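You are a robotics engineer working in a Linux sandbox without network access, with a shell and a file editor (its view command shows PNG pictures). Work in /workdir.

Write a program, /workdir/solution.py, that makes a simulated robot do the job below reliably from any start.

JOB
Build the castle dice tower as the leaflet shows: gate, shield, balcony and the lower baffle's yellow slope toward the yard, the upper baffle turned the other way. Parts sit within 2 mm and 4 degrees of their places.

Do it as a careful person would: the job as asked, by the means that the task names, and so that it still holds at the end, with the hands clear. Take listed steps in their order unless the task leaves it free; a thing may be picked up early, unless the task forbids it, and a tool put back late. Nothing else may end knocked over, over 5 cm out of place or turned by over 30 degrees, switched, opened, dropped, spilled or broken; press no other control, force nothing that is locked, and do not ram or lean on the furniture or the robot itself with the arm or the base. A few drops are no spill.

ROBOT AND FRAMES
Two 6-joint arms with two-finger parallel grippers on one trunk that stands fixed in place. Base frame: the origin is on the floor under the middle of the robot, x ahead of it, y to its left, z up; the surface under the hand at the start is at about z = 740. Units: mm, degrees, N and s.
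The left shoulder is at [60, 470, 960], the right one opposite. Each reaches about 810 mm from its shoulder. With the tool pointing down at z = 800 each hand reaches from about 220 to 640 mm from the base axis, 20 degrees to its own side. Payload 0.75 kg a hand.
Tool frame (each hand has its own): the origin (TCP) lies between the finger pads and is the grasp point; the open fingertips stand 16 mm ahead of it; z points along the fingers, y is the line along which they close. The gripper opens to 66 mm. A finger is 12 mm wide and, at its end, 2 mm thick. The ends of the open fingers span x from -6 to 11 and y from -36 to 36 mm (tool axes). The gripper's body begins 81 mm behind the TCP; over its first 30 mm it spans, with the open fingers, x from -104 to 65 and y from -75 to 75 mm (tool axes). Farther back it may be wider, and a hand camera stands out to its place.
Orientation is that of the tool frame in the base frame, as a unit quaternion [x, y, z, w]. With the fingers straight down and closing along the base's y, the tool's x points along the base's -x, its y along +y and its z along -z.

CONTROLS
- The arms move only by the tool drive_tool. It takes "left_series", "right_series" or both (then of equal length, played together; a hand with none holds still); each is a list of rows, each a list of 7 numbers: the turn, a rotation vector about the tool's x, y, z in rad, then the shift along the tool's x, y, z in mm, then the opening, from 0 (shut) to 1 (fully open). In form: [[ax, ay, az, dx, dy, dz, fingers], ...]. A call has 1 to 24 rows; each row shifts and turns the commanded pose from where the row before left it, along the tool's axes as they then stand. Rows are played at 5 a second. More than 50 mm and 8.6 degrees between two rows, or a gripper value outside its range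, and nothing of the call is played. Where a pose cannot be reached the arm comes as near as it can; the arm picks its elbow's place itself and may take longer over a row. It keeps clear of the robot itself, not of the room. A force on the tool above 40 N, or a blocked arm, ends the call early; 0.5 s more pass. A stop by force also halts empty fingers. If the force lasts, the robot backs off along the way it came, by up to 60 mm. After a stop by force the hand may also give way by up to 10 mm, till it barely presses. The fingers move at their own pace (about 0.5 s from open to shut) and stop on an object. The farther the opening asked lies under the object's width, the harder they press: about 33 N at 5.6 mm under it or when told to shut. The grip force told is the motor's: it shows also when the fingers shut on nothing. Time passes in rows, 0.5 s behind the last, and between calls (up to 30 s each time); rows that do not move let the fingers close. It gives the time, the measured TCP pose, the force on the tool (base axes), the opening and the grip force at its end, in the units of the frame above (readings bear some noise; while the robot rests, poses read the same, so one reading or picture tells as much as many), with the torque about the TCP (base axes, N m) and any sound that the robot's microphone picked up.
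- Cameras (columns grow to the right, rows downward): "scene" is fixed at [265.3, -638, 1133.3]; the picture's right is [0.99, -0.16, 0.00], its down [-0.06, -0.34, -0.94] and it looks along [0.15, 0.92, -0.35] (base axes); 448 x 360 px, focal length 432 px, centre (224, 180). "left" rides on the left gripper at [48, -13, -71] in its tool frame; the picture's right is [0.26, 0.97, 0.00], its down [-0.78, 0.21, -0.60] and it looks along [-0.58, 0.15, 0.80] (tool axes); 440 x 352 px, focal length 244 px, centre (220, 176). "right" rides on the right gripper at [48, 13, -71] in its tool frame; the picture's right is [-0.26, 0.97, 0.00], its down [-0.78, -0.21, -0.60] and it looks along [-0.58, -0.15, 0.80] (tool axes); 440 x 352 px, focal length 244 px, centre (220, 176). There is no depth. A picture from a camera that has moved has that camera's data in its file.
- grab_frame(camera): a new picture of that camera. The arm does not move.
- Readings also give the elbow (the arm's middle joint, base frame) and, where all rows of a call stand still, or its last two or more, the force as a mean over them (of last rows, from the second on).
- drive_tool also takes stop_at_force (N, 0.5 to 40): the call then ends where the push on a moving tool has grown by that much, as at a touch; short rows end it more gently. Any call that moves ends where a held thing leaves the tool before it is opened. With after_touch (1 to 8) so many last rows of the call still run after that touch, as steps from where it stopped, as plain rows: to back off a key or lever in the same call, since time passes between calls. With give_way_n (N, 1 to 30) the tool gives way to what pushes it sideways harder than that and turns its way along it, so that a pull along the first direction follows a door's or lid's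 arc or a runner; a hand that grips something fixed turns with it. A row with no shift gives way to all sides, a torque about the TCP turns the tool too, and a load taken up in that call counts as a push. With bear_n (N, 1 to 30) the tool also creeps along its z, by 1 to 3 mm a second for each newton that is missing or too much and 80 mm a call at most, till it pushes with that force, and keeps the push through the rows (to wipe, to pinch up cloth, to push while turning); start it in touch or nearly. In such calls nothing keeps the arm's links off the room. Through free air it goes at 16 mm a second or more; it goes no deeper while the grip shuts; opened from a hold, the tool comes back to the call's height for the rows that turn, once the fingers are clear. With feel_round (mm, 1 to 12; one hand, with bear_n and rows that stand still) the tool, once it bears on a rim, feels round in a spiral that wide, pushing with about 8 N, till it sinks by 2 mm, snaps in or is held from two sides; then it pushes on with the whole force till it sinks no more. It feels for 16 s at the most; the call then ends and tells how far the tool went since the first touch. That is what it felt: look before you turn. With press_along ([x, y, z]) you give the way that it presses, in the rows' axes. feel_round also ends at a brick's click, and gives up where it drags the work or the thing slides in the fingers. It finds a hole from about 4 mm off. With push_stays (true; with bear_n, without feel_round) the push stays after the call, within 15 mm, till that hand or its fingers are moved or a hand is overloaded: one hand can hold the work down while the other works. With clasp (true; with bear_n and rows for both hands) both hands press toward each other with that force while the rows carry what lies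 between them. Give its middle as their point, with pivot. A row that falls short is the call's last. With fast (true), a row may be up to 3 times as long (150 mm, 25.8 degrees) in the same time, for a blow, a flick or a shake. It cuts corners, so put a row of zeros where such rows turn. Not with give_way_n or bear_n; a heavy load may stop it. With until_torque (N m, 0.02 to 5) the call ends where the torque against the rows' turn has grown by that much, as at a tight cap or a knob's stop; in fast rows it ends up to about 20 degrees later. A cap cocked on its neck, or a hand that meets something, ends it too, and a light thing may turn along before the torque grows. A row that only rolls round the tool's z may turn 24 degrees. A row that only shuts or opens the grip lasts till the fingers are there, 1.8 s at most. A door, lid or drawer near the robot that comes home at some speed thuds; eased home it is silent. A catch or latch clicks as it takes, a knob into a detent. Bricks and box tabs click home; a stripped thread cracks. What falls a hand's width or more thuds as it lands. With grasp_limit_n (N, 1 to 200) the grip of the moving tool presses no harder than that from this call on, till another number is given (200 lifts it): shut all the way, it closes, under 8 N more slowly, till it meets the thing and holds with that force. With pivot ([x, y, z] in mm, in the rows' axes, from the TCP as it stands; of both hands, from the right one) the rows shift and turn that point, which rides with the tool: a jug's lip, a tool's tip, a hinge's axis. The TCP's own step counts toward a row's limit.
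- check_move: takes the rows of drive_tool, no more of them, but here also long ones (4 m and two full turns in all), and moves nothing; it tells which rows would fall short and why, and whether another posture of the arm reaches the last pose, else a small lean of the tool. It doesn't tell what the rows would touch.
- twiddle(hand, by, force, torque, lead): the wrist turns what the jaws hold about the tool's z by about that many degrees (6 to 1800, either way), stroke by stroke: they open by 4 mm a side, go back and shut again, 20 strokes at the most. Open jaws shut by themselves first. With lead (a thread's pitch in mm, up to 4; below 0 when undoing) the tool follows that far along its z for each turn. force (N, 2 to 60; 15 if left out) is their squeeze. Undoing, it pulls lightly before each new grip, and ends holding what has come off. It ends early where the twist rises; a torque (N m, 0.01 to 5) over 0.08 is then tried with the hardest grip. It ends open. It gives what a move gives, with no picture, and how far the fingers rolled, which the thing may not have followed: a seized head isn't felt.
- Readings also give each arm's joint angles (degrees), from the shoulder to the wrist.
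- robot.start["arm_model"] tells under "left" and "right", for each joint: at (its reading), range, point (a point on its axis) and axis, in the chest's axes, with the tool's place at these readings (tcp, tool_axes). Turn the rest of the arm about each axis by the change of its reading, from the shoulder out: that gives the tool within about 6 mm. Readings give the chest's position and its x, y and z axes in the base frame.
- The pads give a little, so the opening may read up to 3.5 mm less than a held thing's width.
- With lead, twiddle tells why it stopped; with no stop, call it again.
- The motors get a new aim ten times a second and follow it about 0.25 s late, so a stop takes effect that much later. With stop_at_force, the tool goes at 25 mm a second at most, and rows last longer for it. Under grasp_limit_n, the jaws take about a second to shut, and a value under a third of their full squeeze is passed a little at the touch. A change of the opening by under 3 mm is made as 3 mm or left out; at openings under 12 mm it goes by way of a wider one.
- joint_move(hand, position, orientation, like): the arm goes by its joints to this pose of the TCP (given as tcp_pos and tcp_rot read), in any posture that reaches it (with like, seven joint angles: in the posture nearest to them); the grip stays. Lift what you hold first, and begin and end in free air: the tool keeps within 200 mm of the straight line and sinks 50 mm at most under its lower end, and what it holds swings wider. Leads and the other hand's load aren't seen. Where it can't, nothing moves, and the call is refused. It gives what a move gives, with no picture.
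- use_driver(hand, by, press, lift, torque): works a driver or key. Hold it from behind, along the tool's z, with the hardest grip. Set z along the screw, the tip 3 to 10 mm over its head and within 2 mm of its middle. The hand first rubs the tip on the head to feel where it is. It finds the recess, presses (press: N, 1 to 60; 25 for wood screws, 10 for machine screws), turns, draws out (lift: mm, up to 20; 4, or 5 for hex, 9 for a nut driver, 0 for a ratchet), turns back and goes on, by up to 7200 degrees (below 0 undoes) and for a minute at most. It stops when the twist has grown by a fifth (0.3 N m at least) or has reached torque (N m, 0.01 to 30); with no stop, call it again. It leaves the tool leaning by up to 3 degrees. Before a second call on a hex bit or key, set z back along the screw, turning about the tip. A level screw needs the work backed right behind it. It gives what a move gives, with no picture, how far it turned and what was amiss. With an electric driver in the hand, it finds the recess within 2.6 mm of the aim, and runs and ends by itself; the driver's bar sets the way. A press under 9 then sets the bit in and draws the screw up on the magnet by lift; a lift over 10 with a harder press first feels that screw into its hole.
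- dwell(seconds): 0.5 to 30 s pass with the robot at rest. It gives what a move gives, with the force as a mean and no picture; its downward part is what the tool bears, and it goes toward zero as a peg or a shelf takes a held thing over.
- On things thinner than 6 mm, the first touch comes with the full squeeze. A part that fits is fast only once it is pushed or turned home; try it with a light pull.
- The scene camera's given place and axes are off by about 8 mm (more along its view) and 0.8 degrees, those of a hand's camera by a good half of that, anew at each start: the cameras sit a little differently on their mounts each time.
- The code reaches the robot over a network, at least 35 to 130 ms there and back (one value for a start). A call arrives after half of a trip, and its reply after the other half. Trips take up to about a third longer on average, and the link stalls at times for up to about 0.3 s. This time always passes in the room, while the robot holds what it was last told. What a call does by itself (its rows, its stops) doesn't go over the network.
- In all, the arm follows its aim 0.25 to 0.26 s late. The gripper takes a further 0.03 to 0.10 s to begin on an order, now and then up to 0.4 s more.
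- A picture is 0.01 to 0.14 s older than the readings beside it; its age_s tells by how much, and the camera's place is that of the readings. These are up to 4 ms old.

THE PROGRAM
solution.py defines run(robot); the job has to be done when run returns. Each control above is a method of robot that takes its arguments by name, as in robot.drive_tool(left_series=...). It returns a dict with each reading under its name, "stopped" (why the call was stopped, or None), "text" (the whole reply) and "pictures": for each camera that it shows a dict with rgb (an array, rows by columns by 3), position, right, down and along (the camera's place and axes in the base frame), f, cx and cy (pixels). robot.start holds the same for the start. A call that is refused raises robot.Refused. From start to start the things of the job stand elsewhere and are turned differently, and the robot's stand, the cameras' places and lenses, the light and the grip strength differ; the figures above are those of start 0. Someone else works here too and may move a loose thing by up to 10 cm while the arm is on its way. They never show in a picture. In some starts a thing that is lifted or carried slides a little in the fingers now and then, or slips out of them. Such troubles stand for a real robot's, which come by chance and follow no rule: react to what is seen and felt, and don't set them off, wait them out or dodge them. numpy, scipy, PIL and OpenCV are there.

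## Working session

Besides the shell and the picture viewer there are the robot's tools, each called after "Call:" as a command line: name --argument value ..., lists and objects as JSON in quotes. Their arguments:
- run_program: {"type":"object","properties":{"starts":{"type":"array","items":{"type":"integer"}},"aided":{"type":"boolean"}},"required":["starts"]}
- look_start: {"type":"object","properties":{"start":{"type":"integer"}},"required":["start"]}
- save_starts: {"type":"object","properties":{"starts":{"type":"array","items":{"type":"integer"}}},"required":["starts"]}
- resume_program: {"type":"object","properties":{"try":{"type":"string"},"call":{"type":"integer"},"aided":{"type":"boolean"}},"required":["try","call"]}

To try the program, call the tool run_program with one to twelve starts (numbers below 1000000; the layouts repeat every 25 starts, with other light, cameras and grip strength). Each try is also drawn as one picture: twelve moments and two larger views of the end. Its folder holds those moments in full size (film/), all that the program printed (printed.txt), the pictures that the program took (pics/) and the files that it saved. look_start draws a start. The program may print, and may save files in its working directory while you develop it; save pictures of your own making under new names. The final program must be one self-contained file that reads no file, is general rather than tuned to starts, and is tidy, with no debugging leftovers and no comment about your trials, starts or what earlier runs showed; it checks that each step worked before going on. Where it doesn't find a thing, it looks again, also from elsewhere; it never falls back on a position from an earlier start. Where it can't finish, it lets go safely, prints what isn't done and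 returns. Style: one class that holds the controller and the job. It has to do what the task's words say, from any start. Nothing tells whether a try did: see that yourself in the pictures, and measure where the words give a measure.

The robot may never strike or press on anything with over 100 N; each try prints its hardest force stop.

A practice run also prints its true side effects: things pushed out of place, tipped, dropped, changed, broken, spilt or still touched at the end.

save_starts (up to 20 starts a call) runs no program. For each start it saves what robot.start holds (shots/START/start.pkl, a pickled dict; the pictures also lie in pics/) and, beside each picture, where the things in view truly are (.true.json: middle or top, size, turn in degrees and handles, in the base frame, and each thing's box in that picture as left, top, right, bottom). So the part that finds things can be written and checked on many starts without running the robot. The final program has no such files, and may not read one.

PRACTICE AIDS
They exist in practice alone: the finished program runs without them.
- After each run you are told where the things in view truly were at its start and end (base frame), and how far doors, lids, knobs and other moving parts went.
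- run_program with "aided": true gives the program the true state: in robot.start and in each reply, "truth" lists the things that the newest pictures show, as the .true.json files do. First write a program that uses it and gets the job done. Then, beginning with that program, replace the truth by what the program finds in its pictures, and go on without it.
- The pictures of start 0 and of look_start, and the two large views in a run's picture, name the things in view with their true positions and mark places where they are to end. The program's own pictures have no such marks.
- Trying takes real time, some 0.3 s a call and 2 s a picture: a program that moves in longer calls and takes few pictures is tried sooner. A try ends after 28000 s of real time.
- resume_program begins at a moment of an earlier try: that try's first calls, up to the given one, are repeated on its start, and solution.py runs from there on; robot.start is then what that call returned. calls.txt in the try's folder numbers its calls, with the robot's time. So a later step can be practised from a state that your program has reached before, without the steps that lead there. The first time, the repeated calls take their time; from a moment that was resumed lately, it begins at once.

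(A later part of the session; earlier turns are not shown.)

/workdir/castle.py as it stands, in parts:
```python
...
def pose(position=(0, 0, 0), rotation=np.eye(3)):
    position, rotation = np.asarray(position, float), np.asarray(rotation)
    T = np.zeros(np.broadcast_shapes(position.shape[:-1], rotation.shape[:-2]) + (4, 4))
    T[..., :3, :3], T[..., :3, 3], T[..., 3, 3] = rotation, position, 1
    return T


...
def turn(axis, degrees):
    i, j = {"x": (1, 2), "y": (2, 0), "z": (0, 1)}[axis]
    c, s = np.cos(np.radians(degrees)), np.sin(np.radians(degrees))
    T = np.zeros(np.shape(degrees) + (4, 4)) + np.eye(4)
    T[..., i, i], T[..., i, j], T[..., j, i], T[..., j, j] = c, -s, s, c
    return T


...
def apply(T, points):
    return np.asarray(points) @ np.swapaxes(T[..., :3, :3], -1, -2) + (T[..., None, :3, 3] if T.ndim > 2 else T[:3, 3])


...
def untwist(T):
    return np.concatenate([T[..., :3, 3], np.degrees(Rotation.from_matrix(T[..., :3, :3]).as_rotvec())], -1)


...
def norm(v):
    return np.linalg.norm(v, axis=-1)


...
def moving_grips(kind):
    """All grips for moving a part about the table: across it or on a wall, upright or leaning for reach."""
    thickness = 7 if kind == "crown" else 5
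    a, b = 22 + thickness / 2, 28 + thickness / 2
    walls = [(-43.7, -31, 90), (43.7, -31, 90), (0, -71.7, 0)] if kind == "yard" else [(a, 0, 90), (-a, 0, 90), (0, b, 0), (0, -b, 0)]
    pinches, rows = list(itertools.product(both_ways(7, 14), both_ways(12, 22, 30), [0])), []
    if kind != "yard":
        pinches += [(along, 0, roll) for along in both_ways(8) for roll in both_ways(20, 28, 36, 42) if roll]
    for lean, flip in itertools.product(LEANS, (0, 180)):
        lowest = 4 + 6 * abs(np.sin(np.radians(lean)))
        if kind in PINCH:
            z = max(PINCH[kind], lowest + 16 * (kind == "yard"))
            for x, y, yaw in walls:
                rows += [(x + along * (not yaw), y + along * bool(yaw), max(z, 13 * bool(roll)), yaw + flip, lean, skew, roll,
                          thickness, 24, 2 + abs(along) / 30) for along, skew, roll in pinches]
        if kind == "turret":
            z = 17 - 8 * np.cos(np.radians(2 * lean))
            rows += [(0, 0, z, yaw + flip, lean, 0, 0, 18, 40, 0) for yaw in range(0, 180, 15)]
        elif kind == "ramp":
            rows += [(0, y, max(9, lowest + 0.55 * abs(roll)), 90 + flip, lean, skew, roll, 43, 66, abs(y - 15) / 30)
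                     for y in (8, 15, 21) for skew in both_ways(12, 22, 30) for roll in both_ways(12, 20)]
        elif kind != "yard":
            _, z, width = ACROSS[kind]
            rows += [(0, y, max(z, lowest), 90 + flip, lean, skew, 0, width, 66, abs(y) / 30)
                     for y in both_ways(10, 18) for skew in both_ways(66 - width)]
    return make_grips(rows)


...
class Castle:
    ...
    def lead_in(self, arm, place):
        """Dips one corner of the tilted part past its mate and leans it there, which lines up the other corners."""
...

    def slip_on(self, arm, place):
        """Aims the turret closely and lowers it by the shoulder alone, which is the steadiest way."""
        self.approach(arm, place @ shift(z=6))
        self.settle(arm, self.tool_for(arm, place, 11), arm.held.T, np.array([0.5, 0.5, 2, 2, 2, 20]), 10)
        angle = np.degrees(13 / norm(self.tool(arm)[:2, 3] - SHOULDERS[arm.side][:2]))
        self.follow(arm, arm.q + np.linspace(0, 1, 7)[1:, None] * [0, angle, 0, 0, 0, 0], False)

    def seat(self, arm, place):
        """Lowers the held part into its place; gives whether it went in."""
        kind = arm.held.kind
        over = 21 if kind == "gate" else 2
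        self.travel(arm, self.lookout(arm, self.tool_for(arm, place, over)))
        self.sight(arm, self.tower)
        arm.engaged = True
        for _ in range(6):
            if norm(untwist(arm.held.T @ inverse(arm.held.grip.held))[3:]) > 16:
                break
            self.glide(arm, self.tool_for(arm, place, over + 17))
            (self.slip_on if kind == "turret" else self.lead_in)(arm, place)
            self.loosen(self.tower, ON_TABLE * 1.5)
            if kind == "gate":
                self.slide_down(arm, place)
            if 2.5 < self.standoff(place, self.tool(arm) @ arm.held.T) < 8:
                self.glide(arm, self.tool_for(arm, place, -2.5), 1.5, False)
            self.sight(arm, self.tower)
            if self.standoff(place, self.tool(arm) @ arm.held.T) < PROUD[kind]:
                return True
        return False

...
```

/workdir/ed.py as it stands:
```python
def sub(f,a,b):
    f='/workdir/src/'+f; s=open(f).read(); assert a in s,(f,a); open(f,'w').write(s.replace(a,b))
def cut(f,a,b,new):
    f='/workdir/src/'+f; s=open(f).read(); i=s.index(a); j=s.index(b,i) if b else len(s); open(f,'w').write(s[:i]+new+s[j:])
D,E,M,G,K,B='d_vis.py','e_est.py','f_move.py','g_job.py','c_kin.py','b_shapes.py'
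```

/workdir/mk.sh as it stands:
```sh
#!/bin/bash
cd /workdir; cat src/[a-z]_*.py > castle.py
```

```bash
cd /workdir && cat src/e_est.py; cat tries.py
```

```text
# ---------------------------------------------------------------- the controller and the job

ARM_DOUBT = np.r_[1, 0.8, 0.8, 2, 2, 2.5, 0, 0.3, 0.4, 0, 0.3, 0, 6, 2, 2, 0.15, 0.15, 0.1, 1, 1, 1, 0.4, 0.4, 0.4]
ON_TABLE = np.array([1, 1, 0.003, 0.002, 0.002, 0.3])
ON_TOWER = np.array([1.5, 1.5, 2, 2.5, 2.5, 2])
ASKEW = np.array([0, 0, 2, 4, 4, 0])
CELL, MAP_LOW, MAP_HIGH = 5, (100, -800), (1200, 800)
SLOTS = 20
SURE = 150  # lead, in pixels, that settles a part's kind and front
# The leaflet's steps after the courtyard, each with its place in the courtyard's frame.
STEPS = [("ramp", shift(0, RIM_Y, 16)), ("gate", shift(0, RIM_Y, 16)), ("baffle", shift(0, RIM_Y, 56)),
         ("shield", shift(0, RIM_Y, 72)), ("baffle", shift(0, RIM_Y, 100) @ turn("z", 180)), ("balcony", shift(0, RIM_Y, 116)),
         ("crown", shift(0, RIM_Y, 144)), ("turret", shift(21, RIM_Y + 27, 166))]
# How a part is led in: the corner that goes first and where it waits over the seat, the tilt towards that corner,
# the sideways offsets with which it first clears its mate and then leans on it, how far it then dips, still tilted,
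# and the offset with which it is levelled.
LEAD_IN = dict.fromkeys(ACROSS, Bag(corner=(25, 31, 0), at=(0, 0, 2), tilt=(5.5, 4.5), clear=2.3, lean=-1.2, dip=0, level=0)) | dict(
    ramp=Bag(corner=(21.5, 27.5, 0), at=(0, 0, 2), tilt=(6, 5), clear=-2.3, lean=1.2, dip=0, level=2.6),
    gate=Bag(corner=(21.7, 0, 0), at=(0, 1.3, 23), tilt=(6, 0), clear=1.7, lean=-1, dip=5.5, level=0))
# A part that stands higher than this over its place isn't in.
PROUD = dict.fromkeys(ACROSS, 3.2) | dict(ramp=4)
# A joint rests about SAG beyond its aim, give or take its FRICTION, and moves in jerks of about JERK.
SAG = np.array([0, 0.9, 0, 0.15, 0.1, -0.1])
FRICTION = np.array([0.15, 1.2, 0.45, 0.2, 0.3, 0.22])
JERK = np.array([0.07, 0.12, 0.1, 0.15, 0.17, 0.2])
SPARE = np.array([4, 3, 15, 4, 8, 9])
BACK_OFF, LIFT = 55, 25
Trouble = RuntimeError  # raised when a step didn't work, so that the scene is looked at again


class Castle:
    def __init__(self, robot):
        self.robot = robot
        self.arms = {side: Bag(side=side, slot=slice(24 * k, 24 * k + 24), mount=nominal_mount(side),
                               friction=FRICTION, opening=66, held=None, table=None, parked=False, engaged=False)
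                     for k, side in enumerate(SHOULDERS)}
        self.pictures, self.hints, self.fallen = [], [], set()
        self.backdrop = self.headroom = self.site = None
        self.start_afresh()
        self.read(robot.start)

    # ------------------------------------------------------------ estimating

    def start_afresh(self):
        self.bodies, self.cov = [], np.diag(np.r_[ARM_DOUBT, ARM_DOUBT, np.zeros(6 * SLOTS)] ** 2)
        for arm in self.arms.values():
            arm.errors = np.zeros(24)

    def camera(self, pic, errors=None):
        return true_tool(pic.arm.side, pic.q, pic.arm.errors if errors is None else errors) @ pic.arm.mount

    def add_body(self, kind, T, doubt):
        first = min(set(range(48, len(self.cov), 6)) - {body.slot.start for body in self.bodies})
        body = Bag(kind=kind, members=[(MODELS[kind], np.eye(4))], slot=slice(first, first + 6), step=-1, since=0,
                   lead=np.inf, support=1, peeks=0, misses=0, lost=False)
        self.bodies.append(body)
        self.reset(body, T, doubt)
        return body

    def forget(self, body):
        self.bodies = [other for other in self.bodies if other is not body]

    def reset(self, body, T, doubt):
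        """Gives a body a new pose; pictures taken so far say nothing more about it."""
        body.T, body.since = T, self.clock
        self.cov[body.slot], self.cov[:, body.slot] = 0, 0
        self.loosen(body, doubt)

    def loosen(self, body, doubt):
        """Admits that a body may have moved by so much along and about the base's axes."""
        axes = np.kron(np.eye(2), body.T[:3, :3])
        self.cov[body.slot, body.slot] += axes.T @ np.diag(np.square(doubt)) @ axes

    def scenery(self, pic, but=None):
        """The other bodies as the picture's camera should see them."""
        view = inverse(self.camera(pic))
        pic.up = view[:3, 2]
        return [(m, view @ body.T @ place) for body in self.bodies if body is not but for m, place in body.members]

    def hidden_from(self, pic, body):
        """Pixels where something else stands before a body."""
        distance = norm(apply(inverse(self.camera(pic)) @ body.T, body.members[-1][0].centre))
        return pic.hand_mask | covered(pic, [(m, T) for m, T in self.scenery(pic, body) if norm(apply(T, m.centre)) < distance], 3)

    def measure(self, pic, body, hidden=None, mercy=0.6):
        """Fits a body to a picture. The verdict is "found", "absent" or "unseen"."""
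        arm, members, T = pic.arm, body.members, inverse(self.camera(pic)) @ body.T
        least_paint = 0.55 if len(members) == 1 else 0.3  # the tower's inside is too dark to show its paints
        centre = apply(members[-1][1], members[-1][0].centre)
        distance = norm(apply(T, centre))
        m = Bag(verdict="unseen", H=np.zeros((6, len(self.cov))))
        if distance > 520 or apply(T, centre)[2] < 0.5 * distance - 40:
            return m
        m.H[:, arm.slot] = untwist(inverse(self.camera(pic, arm.errors + 0.01 * np.eye(24)) @ T) @ body.T).T / 0.01
        m.H[:, body.slot] = np.eye(6)
        shake = untwist(inverse(T) @ twist(np.diag([0.25, 0.25, 0.25, 0.06, 0.06, 0.06])) @ T)
        blur = untwist(pose(centre) @ twist(np.diag([0.15, 0.15, 0.3, 0.3, 0.3, 0.15])) @ pose(-centre)) * distance / 130
        m.noise = shake.T @ shake + blur.T @ blur
        if body.kind == "ramp":  # being pale, it looks a little too big and so too near
            eye = np.r_[inverse(T)[:3, 3] - centre, 0, 0, 0]
            m.noise += np.outer(eye, eye) * 0.02 ** 2
        m.doubt = m.H @ self.cov @ m.H.T

        hidden = self.hidden_from(pic, body) if hidden is None else hidden
        reach = min(45, 3 * np.sqrt(np.linalg.eigvalsh(m.doubt[:3, :3])[-1]) * pic.f / distance)
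        reach *= reach > 6
        match = paint_match(pic, [(model, T @ place) for model, place in members], hidden, reach, mercy)
        if match.visible < np.clip((0.5 if reach else 0.15) * match.area, 100, 2500):
            return m
        if match.score < 0.6 * least_paint * match.visible:
            m.verdict = "absent"
            return m
        others = pic.hand + self.scenery(pic, body)
        starts = [slid(pic, T, centre, match.shift)] + [T] * int(norm(match.shift) > 4)
        fits = [fit(pic, members, start, others, 2 * (m.doubt + m.noise)) for start in starts]
        m.fit = max(filter(None, fits), key=lambda found: found.quality, default=None)
        if not m.fit:
            return m
        m.match = paint_match(pic, [(model, m.fit.T @ place) for model, place in members], hidden, 0, mercy)
        m.offset = untwist(inverse(T) @ m.fit.T)
        damping = np.linalg.inv(np.eye(6) + m.fit.info @ m.noise)
        m.info, m.pull = damping @ m.fit.info, damping @ (m.fit.pull + m.fit.info @ m.offset)
        strain = np.linalg.solve(np.eye(6) + m.info @ m.doubt, m.pull)
        likely = m.fit.quality > max(0.25 + reach / 350, np.sqrt(strain @ m.doubt @ strain) / 5 - 0.5)
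        m.verdict = "found" if likely and m.match.score > least_paint * m.match.visible else "absent"
        return m

    def absorb(self, m):
        """Kalman update of arms and bodies from one fit."""
        gain = self.cov @ m.H.T @ np.linalg.inv(np.eye(6) + m.info @ m.H @ self.cov @ m.H.T)
        change = gain @ m.pull
        self.cov -= gain @ m.info @ m.H @ self.cov
        self.cov = (self.cov + self.cov.T) / 2
        for arm in self.arms.values():
            arm.errors = arm.errors + change[arm.slot]
        for body in self.bodies:
            body.T = body.T @ twist(change[body.slot])

    def observe(self, pic, body):
        m = self.measure(pic, body)
        if m.verdict == "found":
            self.absorb(m)
        return m.verdict

    def observe_all(self, pic, but=None):
        view = inverse(self.camera(pic))
        bodies = sorted(self.bodies, key=lambda body: norm((view @ body.T)[:2, 3]))
        return [(body, self.observe(pic, body)) for body in bodies if body is not but]

    # ------------------------------------------------------------ finding the parts

    def ground(self, pic, pixels, height=0):
        """Where the pixels' rays come down to this height over the table."""
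        camera = self.camera(pic)
        ray = rays(pic, pixels) @ camera[:3, :3].T
        return camera[:3, 3] + ray * (TABLE_Z + height - camera[2, 3]) / np.minimum(ray[..., 2:], -1e-3)

    def blobs(self, pic):
        """Patches on the table that nothing known explains, and the mask of what is explained."""
        hidden = pic.hand_mask | covered(pic, self.scenery(pic), 9)
        places = self.ground(pic, grid((0, 0), pic.size, 1))
        if self.backdrop is not None:
            hidden |= on_map(self.backdrop, places) > 0
        solid = cv2.morphologyEx(((pic.odds[GREEN] < 0.5) & ~hidden).astype(np.uint8), cv2.MORPH_CLOSE, np.ones((3, 3), np.uint8))
        count, labels, stats, middles = cv2.connectedComponentsWithStats(solid)
        found = []
        for k in range(1, count):
            mask, centre = labels == k, self.ground(pic, middles[k], 15)
            distance = norm(centre - self.camera(pic)[:3, 3])
            area = stats[k, cv2.CC_STAT_AREA] * (distance / pic.f) ** 2
            if np.ptp(places[mask], axis=0).max() > 300 or not (200 < centre[0] < 860 and abs(centre[1]) < 680):
                hidden |= mask
            elif area > 180 and distance < 480:
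                found.append(Bag(mask=mask, centre=centre, distance=distance, area=area))
        return sorted(found, key=lambda blob: blob.distance), hidden

    def guesses(self, pic, blob, hidden, kind):
        """Scores and poses for a kind of part on a blob, in each heading and each way that it may lie."""
        model, view = MODELS[kind], inverse(self.camera(pic))
        paints = pic.odds[:, blob.mask].mean(1)
        if paints[np.unique(model.paint)].sum() < 0.55 or not 0.15 < blob.area / (4 * model.half[:2].prod()) < 3.5:
            return
        for rest in RESTS[kind][:None if kind in self.fallen else 1]:
            for yaw in range(0, 1 if kind == "turret" and rest[2, 2] == 1 else 360, 12):
                T = shift(*blob.centre[:2], TABLE_Z) @ turn("z", yaw) @ rest
                match = paint_match(pic, [(model, view @ T)], hidden, 0.5 * model.half.max() * pic.f / blob.distance)
                if match.visible > 0.6 * match.area:
                    centre = apply(T, model.centre)
                    moved = self.ground(pic, project(pic, apply(view, centre)) + match.shift, centre[2] - TABLE_Z)
                    yield match.score - 0.3 * (match.area - match.visible), kind, pose(moved - centre) @ T

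    def identify(self, pic, blob, hidden, kinds):
        """Fits the best guesses for a blob and adds the part that explains it."""
        def try_out(kind, T):
            body = self.add_body(kind, T, ON_TABLE * [3, 3, 1, 1, 1, 18] + ASKEW * (kind in self.fallen))
            m = self.measure(pic, body, hidden, mercy=0.4 * (kind in self.fallen))
            self.forget(body)
            return m

        guesses = [guess for kind in kinds for guess in self.guesses(pic, blob, hidden, kind)]
        tried, fits, pixels = [], [], blob.mask.sum()
        for score, kind, T in sorted(guesses, key=lambda guess: -guess[0]):
            if score < 0.3 * pixels or len(tried) == (10 if self.fallen else 5):
                break
            if any(kind == other and norm(untwist(inverse(place) @ T)[3:]) < 30 for other, place in tried):
                continue
            tried.append((kind, T))
            m = try_out(kind, T)
            if (m.verdict == "found" and m.fit.quality > 0.33 and m.match.score > 0.6 * max(pixels, m.match.visible)
                    and share_in_view(pic, apply(m.fit.T, SKINS[kind]), hidden) > 0.65):
                fits.append((m.match.score / pixels + m.fit.quality, kind, on_table(kind, T @ twist(m.offset))))
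        for _, kind, T in sorted(fits, key=lambda option: -option[0]):
            m = try_out(kind, T)
            if m.verdict == "found":
                body = self.add_body(kind, T, ON_TABLE * 50 + ASKEW * (kind in self.fallen))
                self.absorb(m)
                body.since, body.lead = pic.clock, 0
                return

    def discover(self, pic, kinds):
        blobs, hidden = self.blobs(pic)
        for blob in blobs:
            if covered(pic, self.scenery(pic), 5)[blob.mask].mean() < 0.3:
                self.identify(pic, blob, hidden, kinds)

    def review(self, body, kinds):
        """Weighs kind and front of a body over its best pictures; gives the lead over the runner-up and the support."""
        shots = []
        for pic in [pic for pic in self.pictures if pic.clock >= body.since]:
            view, hidden = inverse(self.camera(pic)), self.hidden_from(pic, body)
            shots.append((paint_match(pic, [(MODELS[body.kind], view @ body.T)], hidden).visible, pic, view, hidden))
        shots = [shot for shot in sorted(shots, key=lambda shot: -shot[0])[:6] if shot[0] > 0]
        ranking = []
        for kind in kinds:
            if abs(MODELS[kind].half[0] - MODELS[body.kind].half[0]) < 4:
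                changes = turn("z", np.arange(0, 1 if kind == "turret" else 360, 90))
                if kind in self.fallen:
                    changes = np.vstack([changes, changes @ shift(z=2 * MODELS[kind].half[2]) @ DOWN])
                ranking += [(sum(paint_match(pic, [(MODELS[kind], view @ body.T @ change)], hidden, 1).score
                                 for _, pic, view, hidden in shots), kind, change) for change in changes]
        if not ranking:
            body.support = 0
            return
        ranking.sort(key=lambda option: -option[0])
        score, body.kind, change = ranking[0]
        body.members, body.T = [(MODELS[body.kind], np.eye(4))], body.T @ change
        if not np.allclose(change, np.eye(4)):
            self.loosen(body, ON_TABLE * 3 + ASKEW * (body.kind in self.fallen))
        body.lead = score - (ranking[1][0] if len(ranking) > 1 else min(score, 0)) + body.peeks * SURE / 3
        body.support = score / max(1, sum(shot[0] for shot in shots))

    def map_table(self):
        """Where the table is bare in the pictures, and where the leaflet and other big things stand."""
        cells = grid(MAP_LOW, MAP_HIGH, CELL)
        points = np.concatenate([cells, np.full(cells.shape[:2] + (1,), TABLE_Z)], -1)
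        green, seen = np.zeros(cells.shape[:2]), np.zeros(cells.shape[:2])
        for pic in self.pictures:
            local = apply(inverse(self.camera(pic)), points)
            at = np.where(local[..., 2:] > 20, project(pic, local), -9).astype(np.float32)
            clear = cv2.remap((~pic.hand_mask).astype(np.uint8), at[..., 0], at[..., 1], cv2.INTER_NEAREST)
            green += clear * (cv2.remap(pic.odds[GREEN], at[..., 0], at[..., 1], cv2.INTER_LINEAR) > 0.7)
            seen += clear
        bare = (green > 0.25 * seen).astype(np.uint8)
        bare = cv2.morphologyEx(bare, cv2.MORPH_OPEN, np.ones((3, 3), np.uint8))
        count, labels, stats, _ = cv2.connectedComponentsWithStats(bare)
        table = labels == 1 + stats[1:, cv2.CC_STAT_AREA].argmax()
        for body in self.bodies:
            model = MODELS[body.kind]
            table |= (np.abs(apply(inverse(body.T), points) - model.centre)[..., :2] < model.half[:2] + 12).all(-1)
        backdrop = cv2.morphologyEx((~table).astype(np.uint8), cv2.MORPH_OPEN, np.ones((27, 27), np.uint8))
        self.backdrop = cv2.dilate(backdrop, np.ones((7, 7), np.uint8)) & ~table
        self.room = CELL * cv2.distanceTransform(1 - self.backdrop, cv2.DIST_L2, 5)
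        tall = self.backdrop & (seen > 0) & (cells[..., 0] > 560)
        self.headroom = CELL * cv2.distanceTransform(1 - tall, cv2.DIST_L2, 5)

    def loose(self, kind=None):
        return [body for body in self.bodies if kind in (None, body.kind) and len(body.members) == 1]

    def doubtful(self):
        return [body for body in self.bodies if body.lead < SURE]

    def missing(self, lead=0):
        """Kinds of which not all parts are known with this lead."""
        have = [model for body in self.bodies if body.lead >= lead for model, _ in body.members]
        have += [MODELS[arm.held.kind] for arm in self.arms.values() if arm.held]
        return [kind for kind, count in STOCK.items() if sum(model is MODELS[kind] for model in have) < count]

    def sort_out(self):
        """Reviews the doubtful parts, knowing which kinds the sure ones leave over, and drops what is no part."""
        for _ in range(2):
            for body in self.doubtful():
                self.review(body, self.missing(SURE))
        for kind, count in STOCK.items():
            for k, body in enumerate(sorted(self.loose(kind), key=lambda body: (body.lead < SURE, -body.support))):
                if body.support < 0.42 or k >= count and body.lead >= SURE:
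                    self.forget(body)

    def cross_check(self, bodies, least):
        """Keeps those of the bodies that all pictures so far bear out this well."""
        for body in bodies:
            body.since = 0
            self.review(body, STOCK)
            if body.support < least:
                self.forget(body)

    def take_stock(self, new):
        """Finds the parts in the pictures so far; the first pass over them also calibrates the arms."""
        self.start_afresh()
        self.pictures = new + self.pictures
        for pic in self.pictures:
            self.observe_all(pic)
            self.discover(pic, STOCK)
        self.cross_check(self.bodies, 0.6)
        self.sort_out()
        self.map_table()
        for least, pic in itertools.product((0.6, 0.45), self.pictures):
            if len(self.bodies) < sum(STOCK.values()):
                self.discover(pic, self.missing(SURE))
                self.cross_check([body for body in self.bodies if body.since], least)
        self.sort_out()
        self.map_table()
import re,sys,glob,numpy as np
np.set_printoptions(suppress=True,precision=1,linewidth=200,floatmode='fixed')
def vec(l): return np.array(re.findall(r'-?\d+\.\d*(?:e-?\d+)?',l[l.rindex('['):]),float)
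tot={}
for f in sum([sorted(glob.glob(f'runs/{a}*/log.txt')) for a in sys.argv[1:]],[]):
    L=open(f).read().split('\n'); out=[]
    for i,l in enumerate(L):
        if '] TRY' in l:
            k=l.split()[-1]; m=vec(L[i+1]); s=m[2]+0.5*np.abs(m[3:5]).sum(); ok=s<3.2
            out.append(f"{k[:3]}{'+' if ok else '-'}{s:.1f}"+('' if ok else f"@{l.split()[0][1:]}")); tot.setdefault(k,[]).append(ok)
    print(f[5:-8],' '.join(out))
print({k:f'{sum(v)}/{len(v)}' for k,v in tot.items()})
```

```bash
cd /workdir && cat > e1.py <<'E'
from ed import *
sub(G,'''    def slip_on(self, arm, place):
        """Aims the turret closely and lowers it by the shoulder alone, which is the steadiest way."""
''','''    def slip_on(self, arm, place, attempt):
        """Aims the turret closely, on a small spiral from one attempt to the next, and lowers it by the shoulder alone."""
        place = place @ pose(apply(turn("z", 137.5 * attempt), [0.8 * attempt ** 0.3, 0, 0]))
''')
sub(G,'''        for _ in range(6):
            if norm(untwist(arm.held.T @ inverse''','''        for attempt in range(12 if kind == "turret" else 6):
            if norm(untwist(arm.held.T @ inverse''')
sub(G,'''            (self.slip_on if kind == "turret" else self.lead_in)(arm, place)
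''','''            if kind == "turret":
                self.slip_on(arm, place, attempt)
            else:
                self.lead_in(arm, place)
''')
E
python e1.py && ./mk.sh && python tries.py 035 && python tries.py 038 && awk 'length>132 {print FILENAME": "FNR": "length}' src/*.py; cat src/d_vis.py
```

```text
035_start78 ram+1.1 gat+1.2 baf+2.2 shi+0.3 baf+0.7 bal+0.7 cro+-0.4 tur-8.3@319 tur-8.4@327 tur-8.1@334 tur-8.2@343 tur+0.7
035_start79 ram+1.9 gat+0.9 baf+0.2 shi+0.0 baf+0.4 bal+0.4 cro+2.8 tur+0.9
035_start81 ram+1.2 gat+1.0 baf-5.0@196 baf+2.5 shi+1.2 baf+2.2 bal+0.8 cro+0.6 tur+0.6
035_start82 
035_start83 ram+1.0 gat+1.8 baf+1.7 shi+0.5 baf+1.0 bal+0.6 cro+1.2 tur+0.3
035_start84 ram+2.0 gat+1.2 baf+0.6 shi+1.0 baf+0.5 bal+1.3 cro+-0.5 tur+0.8
035_start85 ram+0.5 gat+1.7 baf+0.8 shi+1.1 baf+1.1 bal+0.4 cro+-0.5 tur+0.2
035_start86 ram+0.7 gat+0.8 baf+1.3 shi+1.7 baf+0.9 bal+0.8 cro+0.4 tur+0.9
{'ramp': '7/7', 'gate': '7/7', 'baffle': '14/15', 'shield': '7/7', 'balcony': '7/7', 'crown': '7/7', 'turret': '7/11'}
038_start100 ram+0.7 gat+0.8 baf+0.8 shi+-0.0 baf+0.2 bal+0.7 cro+0.3 tur-8.3@310 tur-8.4@316 tur-8.5@327 tur-8.1@334 tur-8.6@341 tur-8.2@351 tur+0.5 tur-6.3@378 tur-9.2@385 tur-9.2@395 tur-8.9@403 tur+1.9 tur-8.4@423 tur-8.7@437 tur-8.6@443 tur-8.4@453 tur+1.5 tur-9.0@470 tur-9.0@480 tur-8.7@487 tur+1.1
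038_start101 ram+1.5 gat-25.5@158 gat+0.8 baf+1.1 shi+0.8 baf-5.0@257 baf+0.5 bal+1.8 cro+-0.0 tur+0.7 tur+0.4 tur+0.6 tur+0.6 tur+0.5
038_start105 ram+0.9 gat+0.8 baf+0.9 shi-5.3@192 shi+0.8 baf+0.1 bal-5.3@257 bal+1.3 cro+-1.0 tur+2.3 tur+1.7 tur+0.9 tur+1.7 tur+2.1
038_start106 ram+1.5 gat+0.9 baf+1.0 shi+0.5 baf+1.4 bal+0.6 cro+-0.6 tur+-0.4 tur+-0.4 tur+-1.5 tur+-1.4 tur+1.3
038_start107 ram+2.3 gat-5.7@151 gat-25.0@164 gat+0.4 baf+1.3 shi+0.8 baf+0.2 bal+1.0 cro+-0.1 tur+-2.2 tur-6.1@343 tur-6.9@354 tur+-1.1 tur-8.2@374 tur+-0.3 tur+-0.3 tur-6.6@408 tur+-0.1
038_start109 ram-6.7@132 ram+1.5 gat+1.9 baf+1.2 shi+0.2 baf+1.7 bal+0.8 cro+-0.2 tur+0.3 tur+1.2 tur-8.7@357 tur+1.4 tur-8.9@376 tur-9.3@388 tur+0.9 tur+2.1
038_start111 ram+0.7 gat+0.7 baf+1.1 shi+1.4 baf+1.0 bal+0.7 cro+-0.0 tur+0.8 tur+0.0 tur+1.4 tur+0.0 tur+0.0
038_start127 ram+2.8 gat+0.6 baf+0.7 shi-5.5@294 shi+-0.1 baf+0.4 bal+0.8 cro-4.9@388 cro-5.9@401 cro+0.9 tur+0.5 tur+1.2 tur+1.0 tur+0.3 tur+0.6
038_start128 ram+1.6 gat+1.0 baf+1.1 shi+0.8 baf+1.7 bal-6.1@249 bal+0.4 cro+0.2 tur-8.5@309 tur+0.2 tur+1.0 tur+0.2 tur+0.3 tur-8.2@368 tur-8.5@376 tur+0.8
038_start133 ram+2.7 gat+1.4 baf+1.1 shi+1.3 baf+0.6 bal+1.4 cro+-0.1 tur+1.1 tur+1.7 tur+0.9 tur+1.0 tur+2.1
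{'ramp': '10/11', 'gate': '10/13', 'baffle': '20/21', 'shield': '10/12', 'balcony': '10/12', 'crown': '10/12', 'turret': '49/76'}
src/b_shapes.py: 83: 134
src/c_kin.py: 115: 134
src/d_vis.py: 222: 137
src/e_est.py: 17: 133
src/f_move.py: 232: 133
src/g_job.py: 94: 143
src/g_job.py: 139: 138
src/g_job.py: 211: 135
src/g_job.py: 348: 133
# ---------------------------------------------------------------- pictures
# A "scene" is a list of (model, pose in the camera's frame).

# Per paint: brightness, green against red, blue against both; logarithmic and relative to the table.
TINTS = np.array([[-0.2, 0.02, -0.02], [-0.25, -0.3, -0.055], [-0.8, -0.6, -0.52], [0.05, -0.49, -0.92], [0.25, -0.38, -0.25],
                  [-0.55, -1.15, -0.55], [-0.75, 0.12, 0.62], [-1.4, -0.3, -0.05]])
TINT_SPREAD = np.array([[0.8, 0.07, 0.07], [0.8, 0.065, 0.06], [0.45, 0.1, 0.14], [0.35, 0.08, 0.17], [0.4, 0.06, 0.06],
                        [0.5, 0.22, 0.16], [0.6, 0.2, 0.2]])


RGB_TO_TINT = np.array([[1 / 3, -1, -0.5], [1 / 3, 1, -0.5], [1 / 3, 0, 1]], np.float32)


def log_colours(rgb):
    return np.log(np.asarray(rgb, np.float32) + 6) @ RGB_TO_TINT


def table_colour(shots):
    colours = np.concatenate([log_colours(shot["rgb"]).reshape(-1, 3) for shot in shots])
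    colours = colours[(colours[:, 0] > 4.2) & (colours[:, 1] > 0.15) & (colours[:, 2] < 0.3)]
    return np.median(colours, 0).astype(np.float32)


def make_picture(shot, table):
    """A picture with its colours taken relative to the table's, and each pixel's odds for each paint."""
    rgb = np.asarray(shot["rgb"], np.float32)
    soft = cv2.GaussianBlur(log_colours(rgb) - table, (0, 0), 0.6)
    odds = np.stack([(1 + (((soft - mean) / spread) ** 2).sum(-1) / 4) ** -3.5 for mean, spread in zip(TINTS, TINT_SPREAD)])
    odds /= odds.sum(0)
    odds[BEIGE] += 0.85 * odds[STONE] * (soft[..., 0] > 0.15)  # strong light washes beige out to white
    return Bag(rgb=rgb, odds=odds.astype(np.float32), f=float(shot["f"]),
               middle=np.array([shot["cx"], shot["cy"]]) - 0.5, size=np.array(rgb.shape[1::-1]))


def project(pic, points):
    return points[..., :2] / points[..., 2:] * pic.f + pic.middle


def rays(pic, pixels):
    return np.concatenate([(pixels - pic.middle) / pic.f, np.ones(np.shape(pixels)[:-1] + (1,))], -1)


def cast(pic, scene, pixels):
    """What shows at these pixels: inverse depth, index in the scene, paint and surface normal."""
    ray = rays(pic, pixels).T.astype(np.float32)
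    n = len(pixels)
    near, who, paint, normal = np.zeros(n, np.float32), np.full(n, -1), np.full(n, GREEN), np.zeros((n, 3))
    for k, (m, T) in enumerate(scene):
        normals = m.planes[:, :, :3] @ T[:3, :3].T
        offsets = m.planes[:, :, 3] - normals @ T[:3, 3]
        facing = offsets > 0
        slopes = (-normals / np.where(np.abs(offsets) < 1e-6, -1e-6, offsets)[:, :, None]).astype(np.float32)
        corners, starts = apply(T, m.corners), np.cumsum([0] + [len(p) for p in m.points[:-1]])
        flat = corners[:, :2] / np.maximum(corners[:, 2:], 1e-3)
        ahead = np.minimum.reduceat(corners[:, 2], starts)[:, None] > 1
        low = np.where(ahead, np.minimum.reduceat(flat, starts), -9)
        high = np.where(ahead, np.maximum.reduceat(flat, starts), 9)
        some = (low < ray[:2].max(1, initial=-9)).all(1) & (high > ray[:2].min(1, initial=9)).all(1) & facing.any(1)
        for j in np.flatnonzero(some):
            s = np.flatnonzero((ray[0] > low[j, 0]) & (ray[0] < high[j, 0]) & (ray[1] > low[j, 1]) & (ray[1] < high[j, 1]))
            crossing = slopes[j] @ ray[:, s]
            front = crossing[facing[j]]
            entry = front.min(0)
            hit = (entry > crossing[~facing[j]].max(0, initial=0)) & (entry > near[s])
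            s = s[hit]
            near[s], who[s], paint[s] = entry[hit], k, m.paint[j]
            normal[s] = normals[j, facing[j]][front[:, hit].argmin(0)]
    return near, who, paint, normal


def grid(low, high, step):
    return np.stack(np.meshgrid(np.arange(low[0], high[0], step), np.arange(low[1], high[1], step)), -1)


def covered(pic, scene, grow=7):
    """Mask of the pixels that the scene covers, a little grown."""
    pixels = grid((1.5, 1.5), pic.size, 4)
    hit = (cast(pic, scene, pixels.reshape(-1, 2))[1] >= 0).reshape(pixels.shape[:2]).astype(np.uint8)
    return cv2.dilate(cv2.resize(hit, tuple(pic.size), interpolation=cv2.INTER_NEAREST), np.ones((grow, grow), np.uint8)) > 0


def share_in_view(pic, points, hidden):
    return map_coordinates(1.0 - hidden, project(pic, points).T[::-1], order=0).mean()


def select(bag, keep):
    return Bag(**{name: values[keep] for name, values in vars(bag).items()})


def outline(pic, scene, wanted):
    """Visible edge points of the wanted things, with the change of colour expected across each."""
    found = []
    for k in wanted:
        m, T = scene[k]
        points = apply(T, m.p)
        f1, f2 = (((n @ T[:3, :3].T) * points).sum(1) < 0 for n in (m.n1, m.n2))
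        i = np.flatnonzero(np.where(m.smooth, f1 != f2, f1 | f2) & (points[:, 2] > 15))
        found.append((np.full(len(i), k), i, m.edge[i] + 100000 * k, m.smooth[i], points[i], m.along[i] @ T[:3, :3].T))
    e = Bag(**dict(zip(("thing", "index", "edge", "smooth", "point", "along"), map(np.concatenate, zip(*found)))))
    e.pixel = project(pic, e.point)
    tangent = project(pic, e.point + e.along) - e.pixel
    e.normal = tangent[:, ::-1] * [-1, 1] / (norm(tangent)[:, None] + 1e-9)
    e.weight = np.minimum(1.5 * norm(tangent), 3)
    e = select(e, ((e.pixel > 3) & (e.pixel < pic.size - 4)).all(1))

    offsets = (-0.05, 0.05, -1, 1, -4, 4)
    near, _, paint, normal = (x.reshape(len(offsets), len(e.pixel), *x.shape[1:])
                              for x in cast(pic, scene, np.concatenate([e.pixel + o * e.normal for o in offsets])))
    e.hue = TINTS[paint[3], 1:] - TINTS[paint[2], 1:]
    e.light = np.where(paint[2] == paint[3], (normal[3] - normal[2]) @ pic.up, 0)
    e.against_room = (paint[2:4] == GREEN).any(0) & (e.point @ pic.up > -0.25 * norm(e.point))
    e.paler = np.isin(paint[2:4], (STONE, BEIGE)).all(0) * np.sign(paint[3] - paint[2])
    step = np.abs(1 / np.maximum(near[2], 1e-4) - 1 / np.maximum(near[3], 1e-4))
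    shows = (paint[2] != paint[3]) | (norm(normal[2] - normal[3]) > 0.3) | (step > 2.5)
    e.weight *= np.where(paint[2] != paint[3], 1.5, 0.4 + 0.8 * np.minimum(np.abs(e.light), 1))
    in_front = np.maximum(near[0], near[1]) < 1 / (e.point[:, 2] - 0.6 - 3 * e.smooth)
    return select(e, shows & in_front & ~(paint[2:] == FINGER).any(0))


def evidence(pic, e, reach):
    """For offsets along each edge point's normal: how well an edge there suits, and its raw strength."""
    offsets = np.arange(-reach - 0.5, reach + 0.51, 0.5)
    at = (e.pixel[:, None] + offsets[:, None] * e.normal[:, None]).astype(np.float32)
    values = cv2.remap(pic.rgb, at[..., 0], at[..., 1], cv2.INTER_LINEAR, borderMode=cv2.BORDER_REPLICATE)
    level = cv2.GaussianBlur(values, (0, 1), 8, borderType=cv2.BORDER_REPLICATE) + 6
    single = (values[:, 2:] - values[:, :-2]) / level[:, 1:-1] @ RGB_TO_TINT
    slope, count = single.copy(), np.ones(len(single))
    for s in (1, 2):
        same = (e.edge[s:] == e.edge[:-s]) & (e.index[s:] - e.index[:-s] == s) & (e.hue[s:] == e.hue[:-s]).all(1)
        for mine, other in ((slice(s, None), slice(-s)), (slice(-s), slice(s, None))):
            slope[mine] += single[other] * same[:, None, None]
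            count[mine] += same
    slope /= count[:, None, None]
    contrast = norm(e.hue)[:, None]
    by_hue = 3 * np.maximum(np.einsum("ntc,nc->nt", slope[..., 1:], e.hue), 0) / np.maximum(contrast, 0.25) ** 2
    by_hue += 3 * np.maximum(slope[..., 0] * e.paler[:, None], 0)
    wrong_way = slope[..., 0] * e.light[:, None] < 0
    by_light = 6 * np.abs(slope[..., 0]) * np.where(wrong_way & (np.abs(e.light) > 0.5)[:, None], 0.25, 1)
    strength = np.where(contrast > 0, np.maximum(by_hue, 0.6 * by_light * e.against_room[:, None]), by_light).astype(np.float32)
    top = np.maximum(cv2.dilate(strength, np.ones((1, 5), np.uint8)), 1e-6)
    return offsets[1:-1], strength ** 2 / top / (top + 0.5), strength


def edge_motion(pic, e, T):
    """How the edge points move along their normals for a twist of the frame T."""
    pull = np.c_[e.normal, -(e.normal * e.point[:, :2]).sum(1) / e.point[:, 2]] * (pic.f / e.point[:, 2:])
    return np.c_[pull @ T[:3, :3], np.radians(np.cross(e.point - T[:3, 3], pull) @ T[:3, :3])]


def search(offsets, score, motion, weight, cov):
    """The twist that best puts the edges on the evidence, by annealed sampling from its prior."""
    rng = np.random.default_rng(0)
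    root = np.linalg.cholesky(cov)
    rows = rng.permutation(len(motion))[:350]
    motion, weight = motion[rows] @ root, weight[rows] / weight[rows].sum()
    gains, axes = np.linalg.eigh((motion.T * weight) @ motion)
    best = np.zeros((1, 6))
    for blur, spread, count, keep in ((3.2, 99, 1200, 40), (2, 1.5, 1000, 24), (1.2, 0.7, 700, 12), (0.6, 0.35, 400, 1)):
        table = cv2.GaussianBlur(score[rows], (0, 1), blur)
        table[:, [0, -1]] = table.mean(1, keepdims=True)
        steps = rng.standard_normal((count, 6)) * np.minimum(1, spread / np.sqrt(np.maximum(gains, 1e-9)))
        z = np.vstack([best, best[rng.integers(len(best), size=count)] + steps @ axes.T])
        cells = np.clip(np.rint((z @ motion.T - offsets[0]) * 2), 0, len(offsets) - 1).astype(int)
        merit = table[np.arange(len(rows)), cells] @ weight - 0.004 * (z * z).sum(1)
        best = z[np.argsort(-merit)[:keep]]
    return root @ best[0]


def nearest_peaks(offsets, score, strength, expected, width):
    pull = score * np.exp(-0.5 * ((offsets - expected[:, None]) / width) ** 2)
    pull = pull[:, 1:-1] * (strength[:, 1:-1] >= np.maximum(strength[:, 2:], strength[:, :-2]))
    rows, i = np.arange(len(pull)), pull.argmax(1)
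    a, b, c = (strength[rows, i + k] for k in range(3))
    return offsets[i + 1] + 0.25 * np.clip((a - c) / np.minimum(a - 2 * b + c, -1e-6), -1, 1), pull[rows, i]


def fit(pic, members, T, others, cov):
    """Moves a rigid group of (model, pose in the group) from the pose T onto the picture's edges.

    Gives the new pose, the share of edges found, and the normal equations of the edges alone.
    """
    start, wanted = T, range(len(members))
    for narrowing in (1, 0.25, 0.06):
        e = outline(pic, [(m, T @ place) for m, place in members] + others, wanted)
        if e.weight.sum() < 25:
            return None
        motion = edge_motion(pic, e, T)
        spread = np.sqrt(narrowing * np.einsum("ni,ij,nj->n", motion, cov, motion).max())
        offsets, score, strength = evidence(pic, e, int(np.clip(2.5 * spread, 4, 36)))
        d = search(offsets, score, motion, e.weight, cov * narrowing) if spread > 0.8 else np.zeros(6)
        prior = np.linalg.inv(cov)
        for width in (1.2, 0.9, 0.7):
            at, found = nearest_peaks(offsets, score, strength, motion @ d, width)
            weighted = motion.T * (found * e.weight / 4)
            info, pull = weighted @ motion, weighted @ at
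            d = np.linalg.solve(info + prior, pull - prior @ untwist(inverse(start) @ T))
        T = T @ twist(d)
    return Bag(T=T, quality=found @ e.weight / e.weight.sum(), length=e.weight.sum(), info=info, pull=pull - info @ d)


def paint_match(pic, scene, hidden, reach=0, mercy=0):
    """Slides the scene's paints over the picture by up to reach pixels; a wrong paint counts for `mercy`.

    Gives the best shift, the area explained there, and the visible and whole areas (pixels).
    """
    corners = np.vstack([apply(T, m.corners) for m, T in scene])
    nothing = Bag(shift=np.zeros(2), score=0, visible=0, area=1)
    if corners[:, 2].max() < 30:
        return nothing
    corners = project(pic, np.maximum(corners, [-np.inf, -np.inf, 1]))
    low, high = np.maximum(corners.min(0), -reach - 60), np.minimum(corners.max(0), pic.size + reach + 60)
    if (high - low).min() < 3:
        return nothing
    step = max(1, np.sqrt((high - low).prod()) / 45)
    pixels = grid(low, high, step)
    paints = cast(pic, scene, pixels.reshape(-1, 2))[2].reshape(pixels.shape[:2])
    pad = int(np.ceil(reach / step))
    at = (low + step * grid((-pad, -pad), np.add(paints.shape[::-1], pad), 1)).astype(np.float32)
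    shown = cv2.remap((~hidden).astype(np.float32), at[..., 0], at[..., 1], cv2.INTER_NEAREST)
    scores = np.zeros((2 * pad + 1, 2 * pad + 1), np.float32)
    for paint in set(np.unique(paints)) - {GREEN}:
        gain = cv2.remap((1 - mercy) * pic.odds[paint] + mercy - (1 + mercy) * pic.odds[GREEN], at[..., 0], at[..., 1], cv2.INTER_LINEAR)
        scores += cv2.matchTemplate(gain * shown, (paints == paint).astype(np.float32), cv2.TM_CCORR)
    row, column = np.unravel_index(scores.argmax(), scores.shape)
    solid = paints != GREEN
    visible = (shown[row:row + len(solid), column:column + solid.shape[1]] * solid).sum()
    return Bag(shift=step * np.array([column - pad, row - pad]), score=scores.max() * step ** 2,
               visible=visible * step ** 2, area=max(1, solid.sum()) * step ** 2)


def slid(pic, T, centre, pixels):
    """The pose T, moved across the picture so that the point centre shifts by so many pixels."""
    return shift(*(pixels * apply(T, centre)[2] / pic.f)) @ T


def nominal_mount(side):
    s = 1 if side == "left" else -1
    axes = [[0.256 * s, 0.9667, 0], [-0.7757, 0.2054 * s, -0.5968], [-0.5769, 0.1528 * s, 0.8024]]
    return pose((48, -13 * s, -71), Rotation.from_matrix(np.transpose(axes)).as_matrix())


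def finger_scene(mount, gap):
    return [(model, inverse(mount) @ shift(y=side * gap / 2)) for side, model in FINGERS.items()]


def find_mount(pic, side, gap):
    """Pose of a hand's camera in its tool frame, from the outline of the fingers."""
    nominal = nominal_mount(side)
    points, ahead = [], []
    for flip in ([1, 1, 1], [1, -1, 1]):
        for a, b, n in (((-1.9, 0.1, 16), (-14, 3.2, -20), 25), ((-1.9, 0.1, 16), (8.1, 0.1, 16), 7),
                        ((8.1, 1.4, 16), (14.5, 14.2, -15), 25)):
            line = np.linspace(a, b, n) + [0, gap / 2, 0]
            points.append(line * flip)
            ahead.append((line + 0.01 * np.subtract(b, a)) * flip)
    points, ahead = np.vstack(points), np.vstack(ahead)
    core = np.array([3, gap / 2 + 6, -10]) * np.c_[np.ones(len(points)), np.sign(points[:, 1]), np.ones(len(points))]

    def cost(d, image, width):
        d = np.r_[d, np.zeros(6 - len(d))] * [1, 1, 1, 0.06, 0.06, 0.06]
        pixel, further, inner = project(pic, apply(inverse(nominal @ twist(d)), np.array([points, ahead, core])))
        normal = (further - pixel)[:, ::-1] * [-1, 1] / norm(further - pixel)[:, None]
        normal *= np.sign(((pixel - inner) * normal).sum(1))[:, None]
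        out, within = (map_coordinates(image, (pixel + o * normal).T[::-1], order=1, mode="nearest") for o in (width, -width))
        return -np.tanh(out - within).mean() + 0.0005 * ((d[:3] / 6) ** 2).sum() + 0.002 * ((d[3:] / 0.4) ** 2).sum()

    d = np.zeros(3)
    for width, method, count in ((16, "Powell", 3), (6, "Powell", 3), (2.5, "Powell", 3), (1, "BFGS", 6)):
        image = cv2.GaussianBlur(log_colours(pic.rgb)[..., 0], (0, 0), 0.7 * width)
        d = minimize(cost, np.r_[d, np.zeros(count - len(d))], args=(image, width), method=method).x
    return nominal @ twist(d * [1, 1, 1, 0.06, 0.06, 0.06])


def on_map(values, points):
    column, row = np.moveaxis(np.nan_to_num((points[..., :2] - MAP_LOW) / CELL + 0.5).clip(0, 9999).astype(int), -1, 0)
    return values[np.minimum(row, len(values) - 1), np.minimum(column, values.shape[1] - 1)]
```

```bash
cd /workdir && echo '{"actions":70,"troubles":10,"resume":"","repeat":2}' > cfg.json && cat solution.py
```

```text
import sys; sys.path.insert(0,'/workdir')
from wrap import run
```

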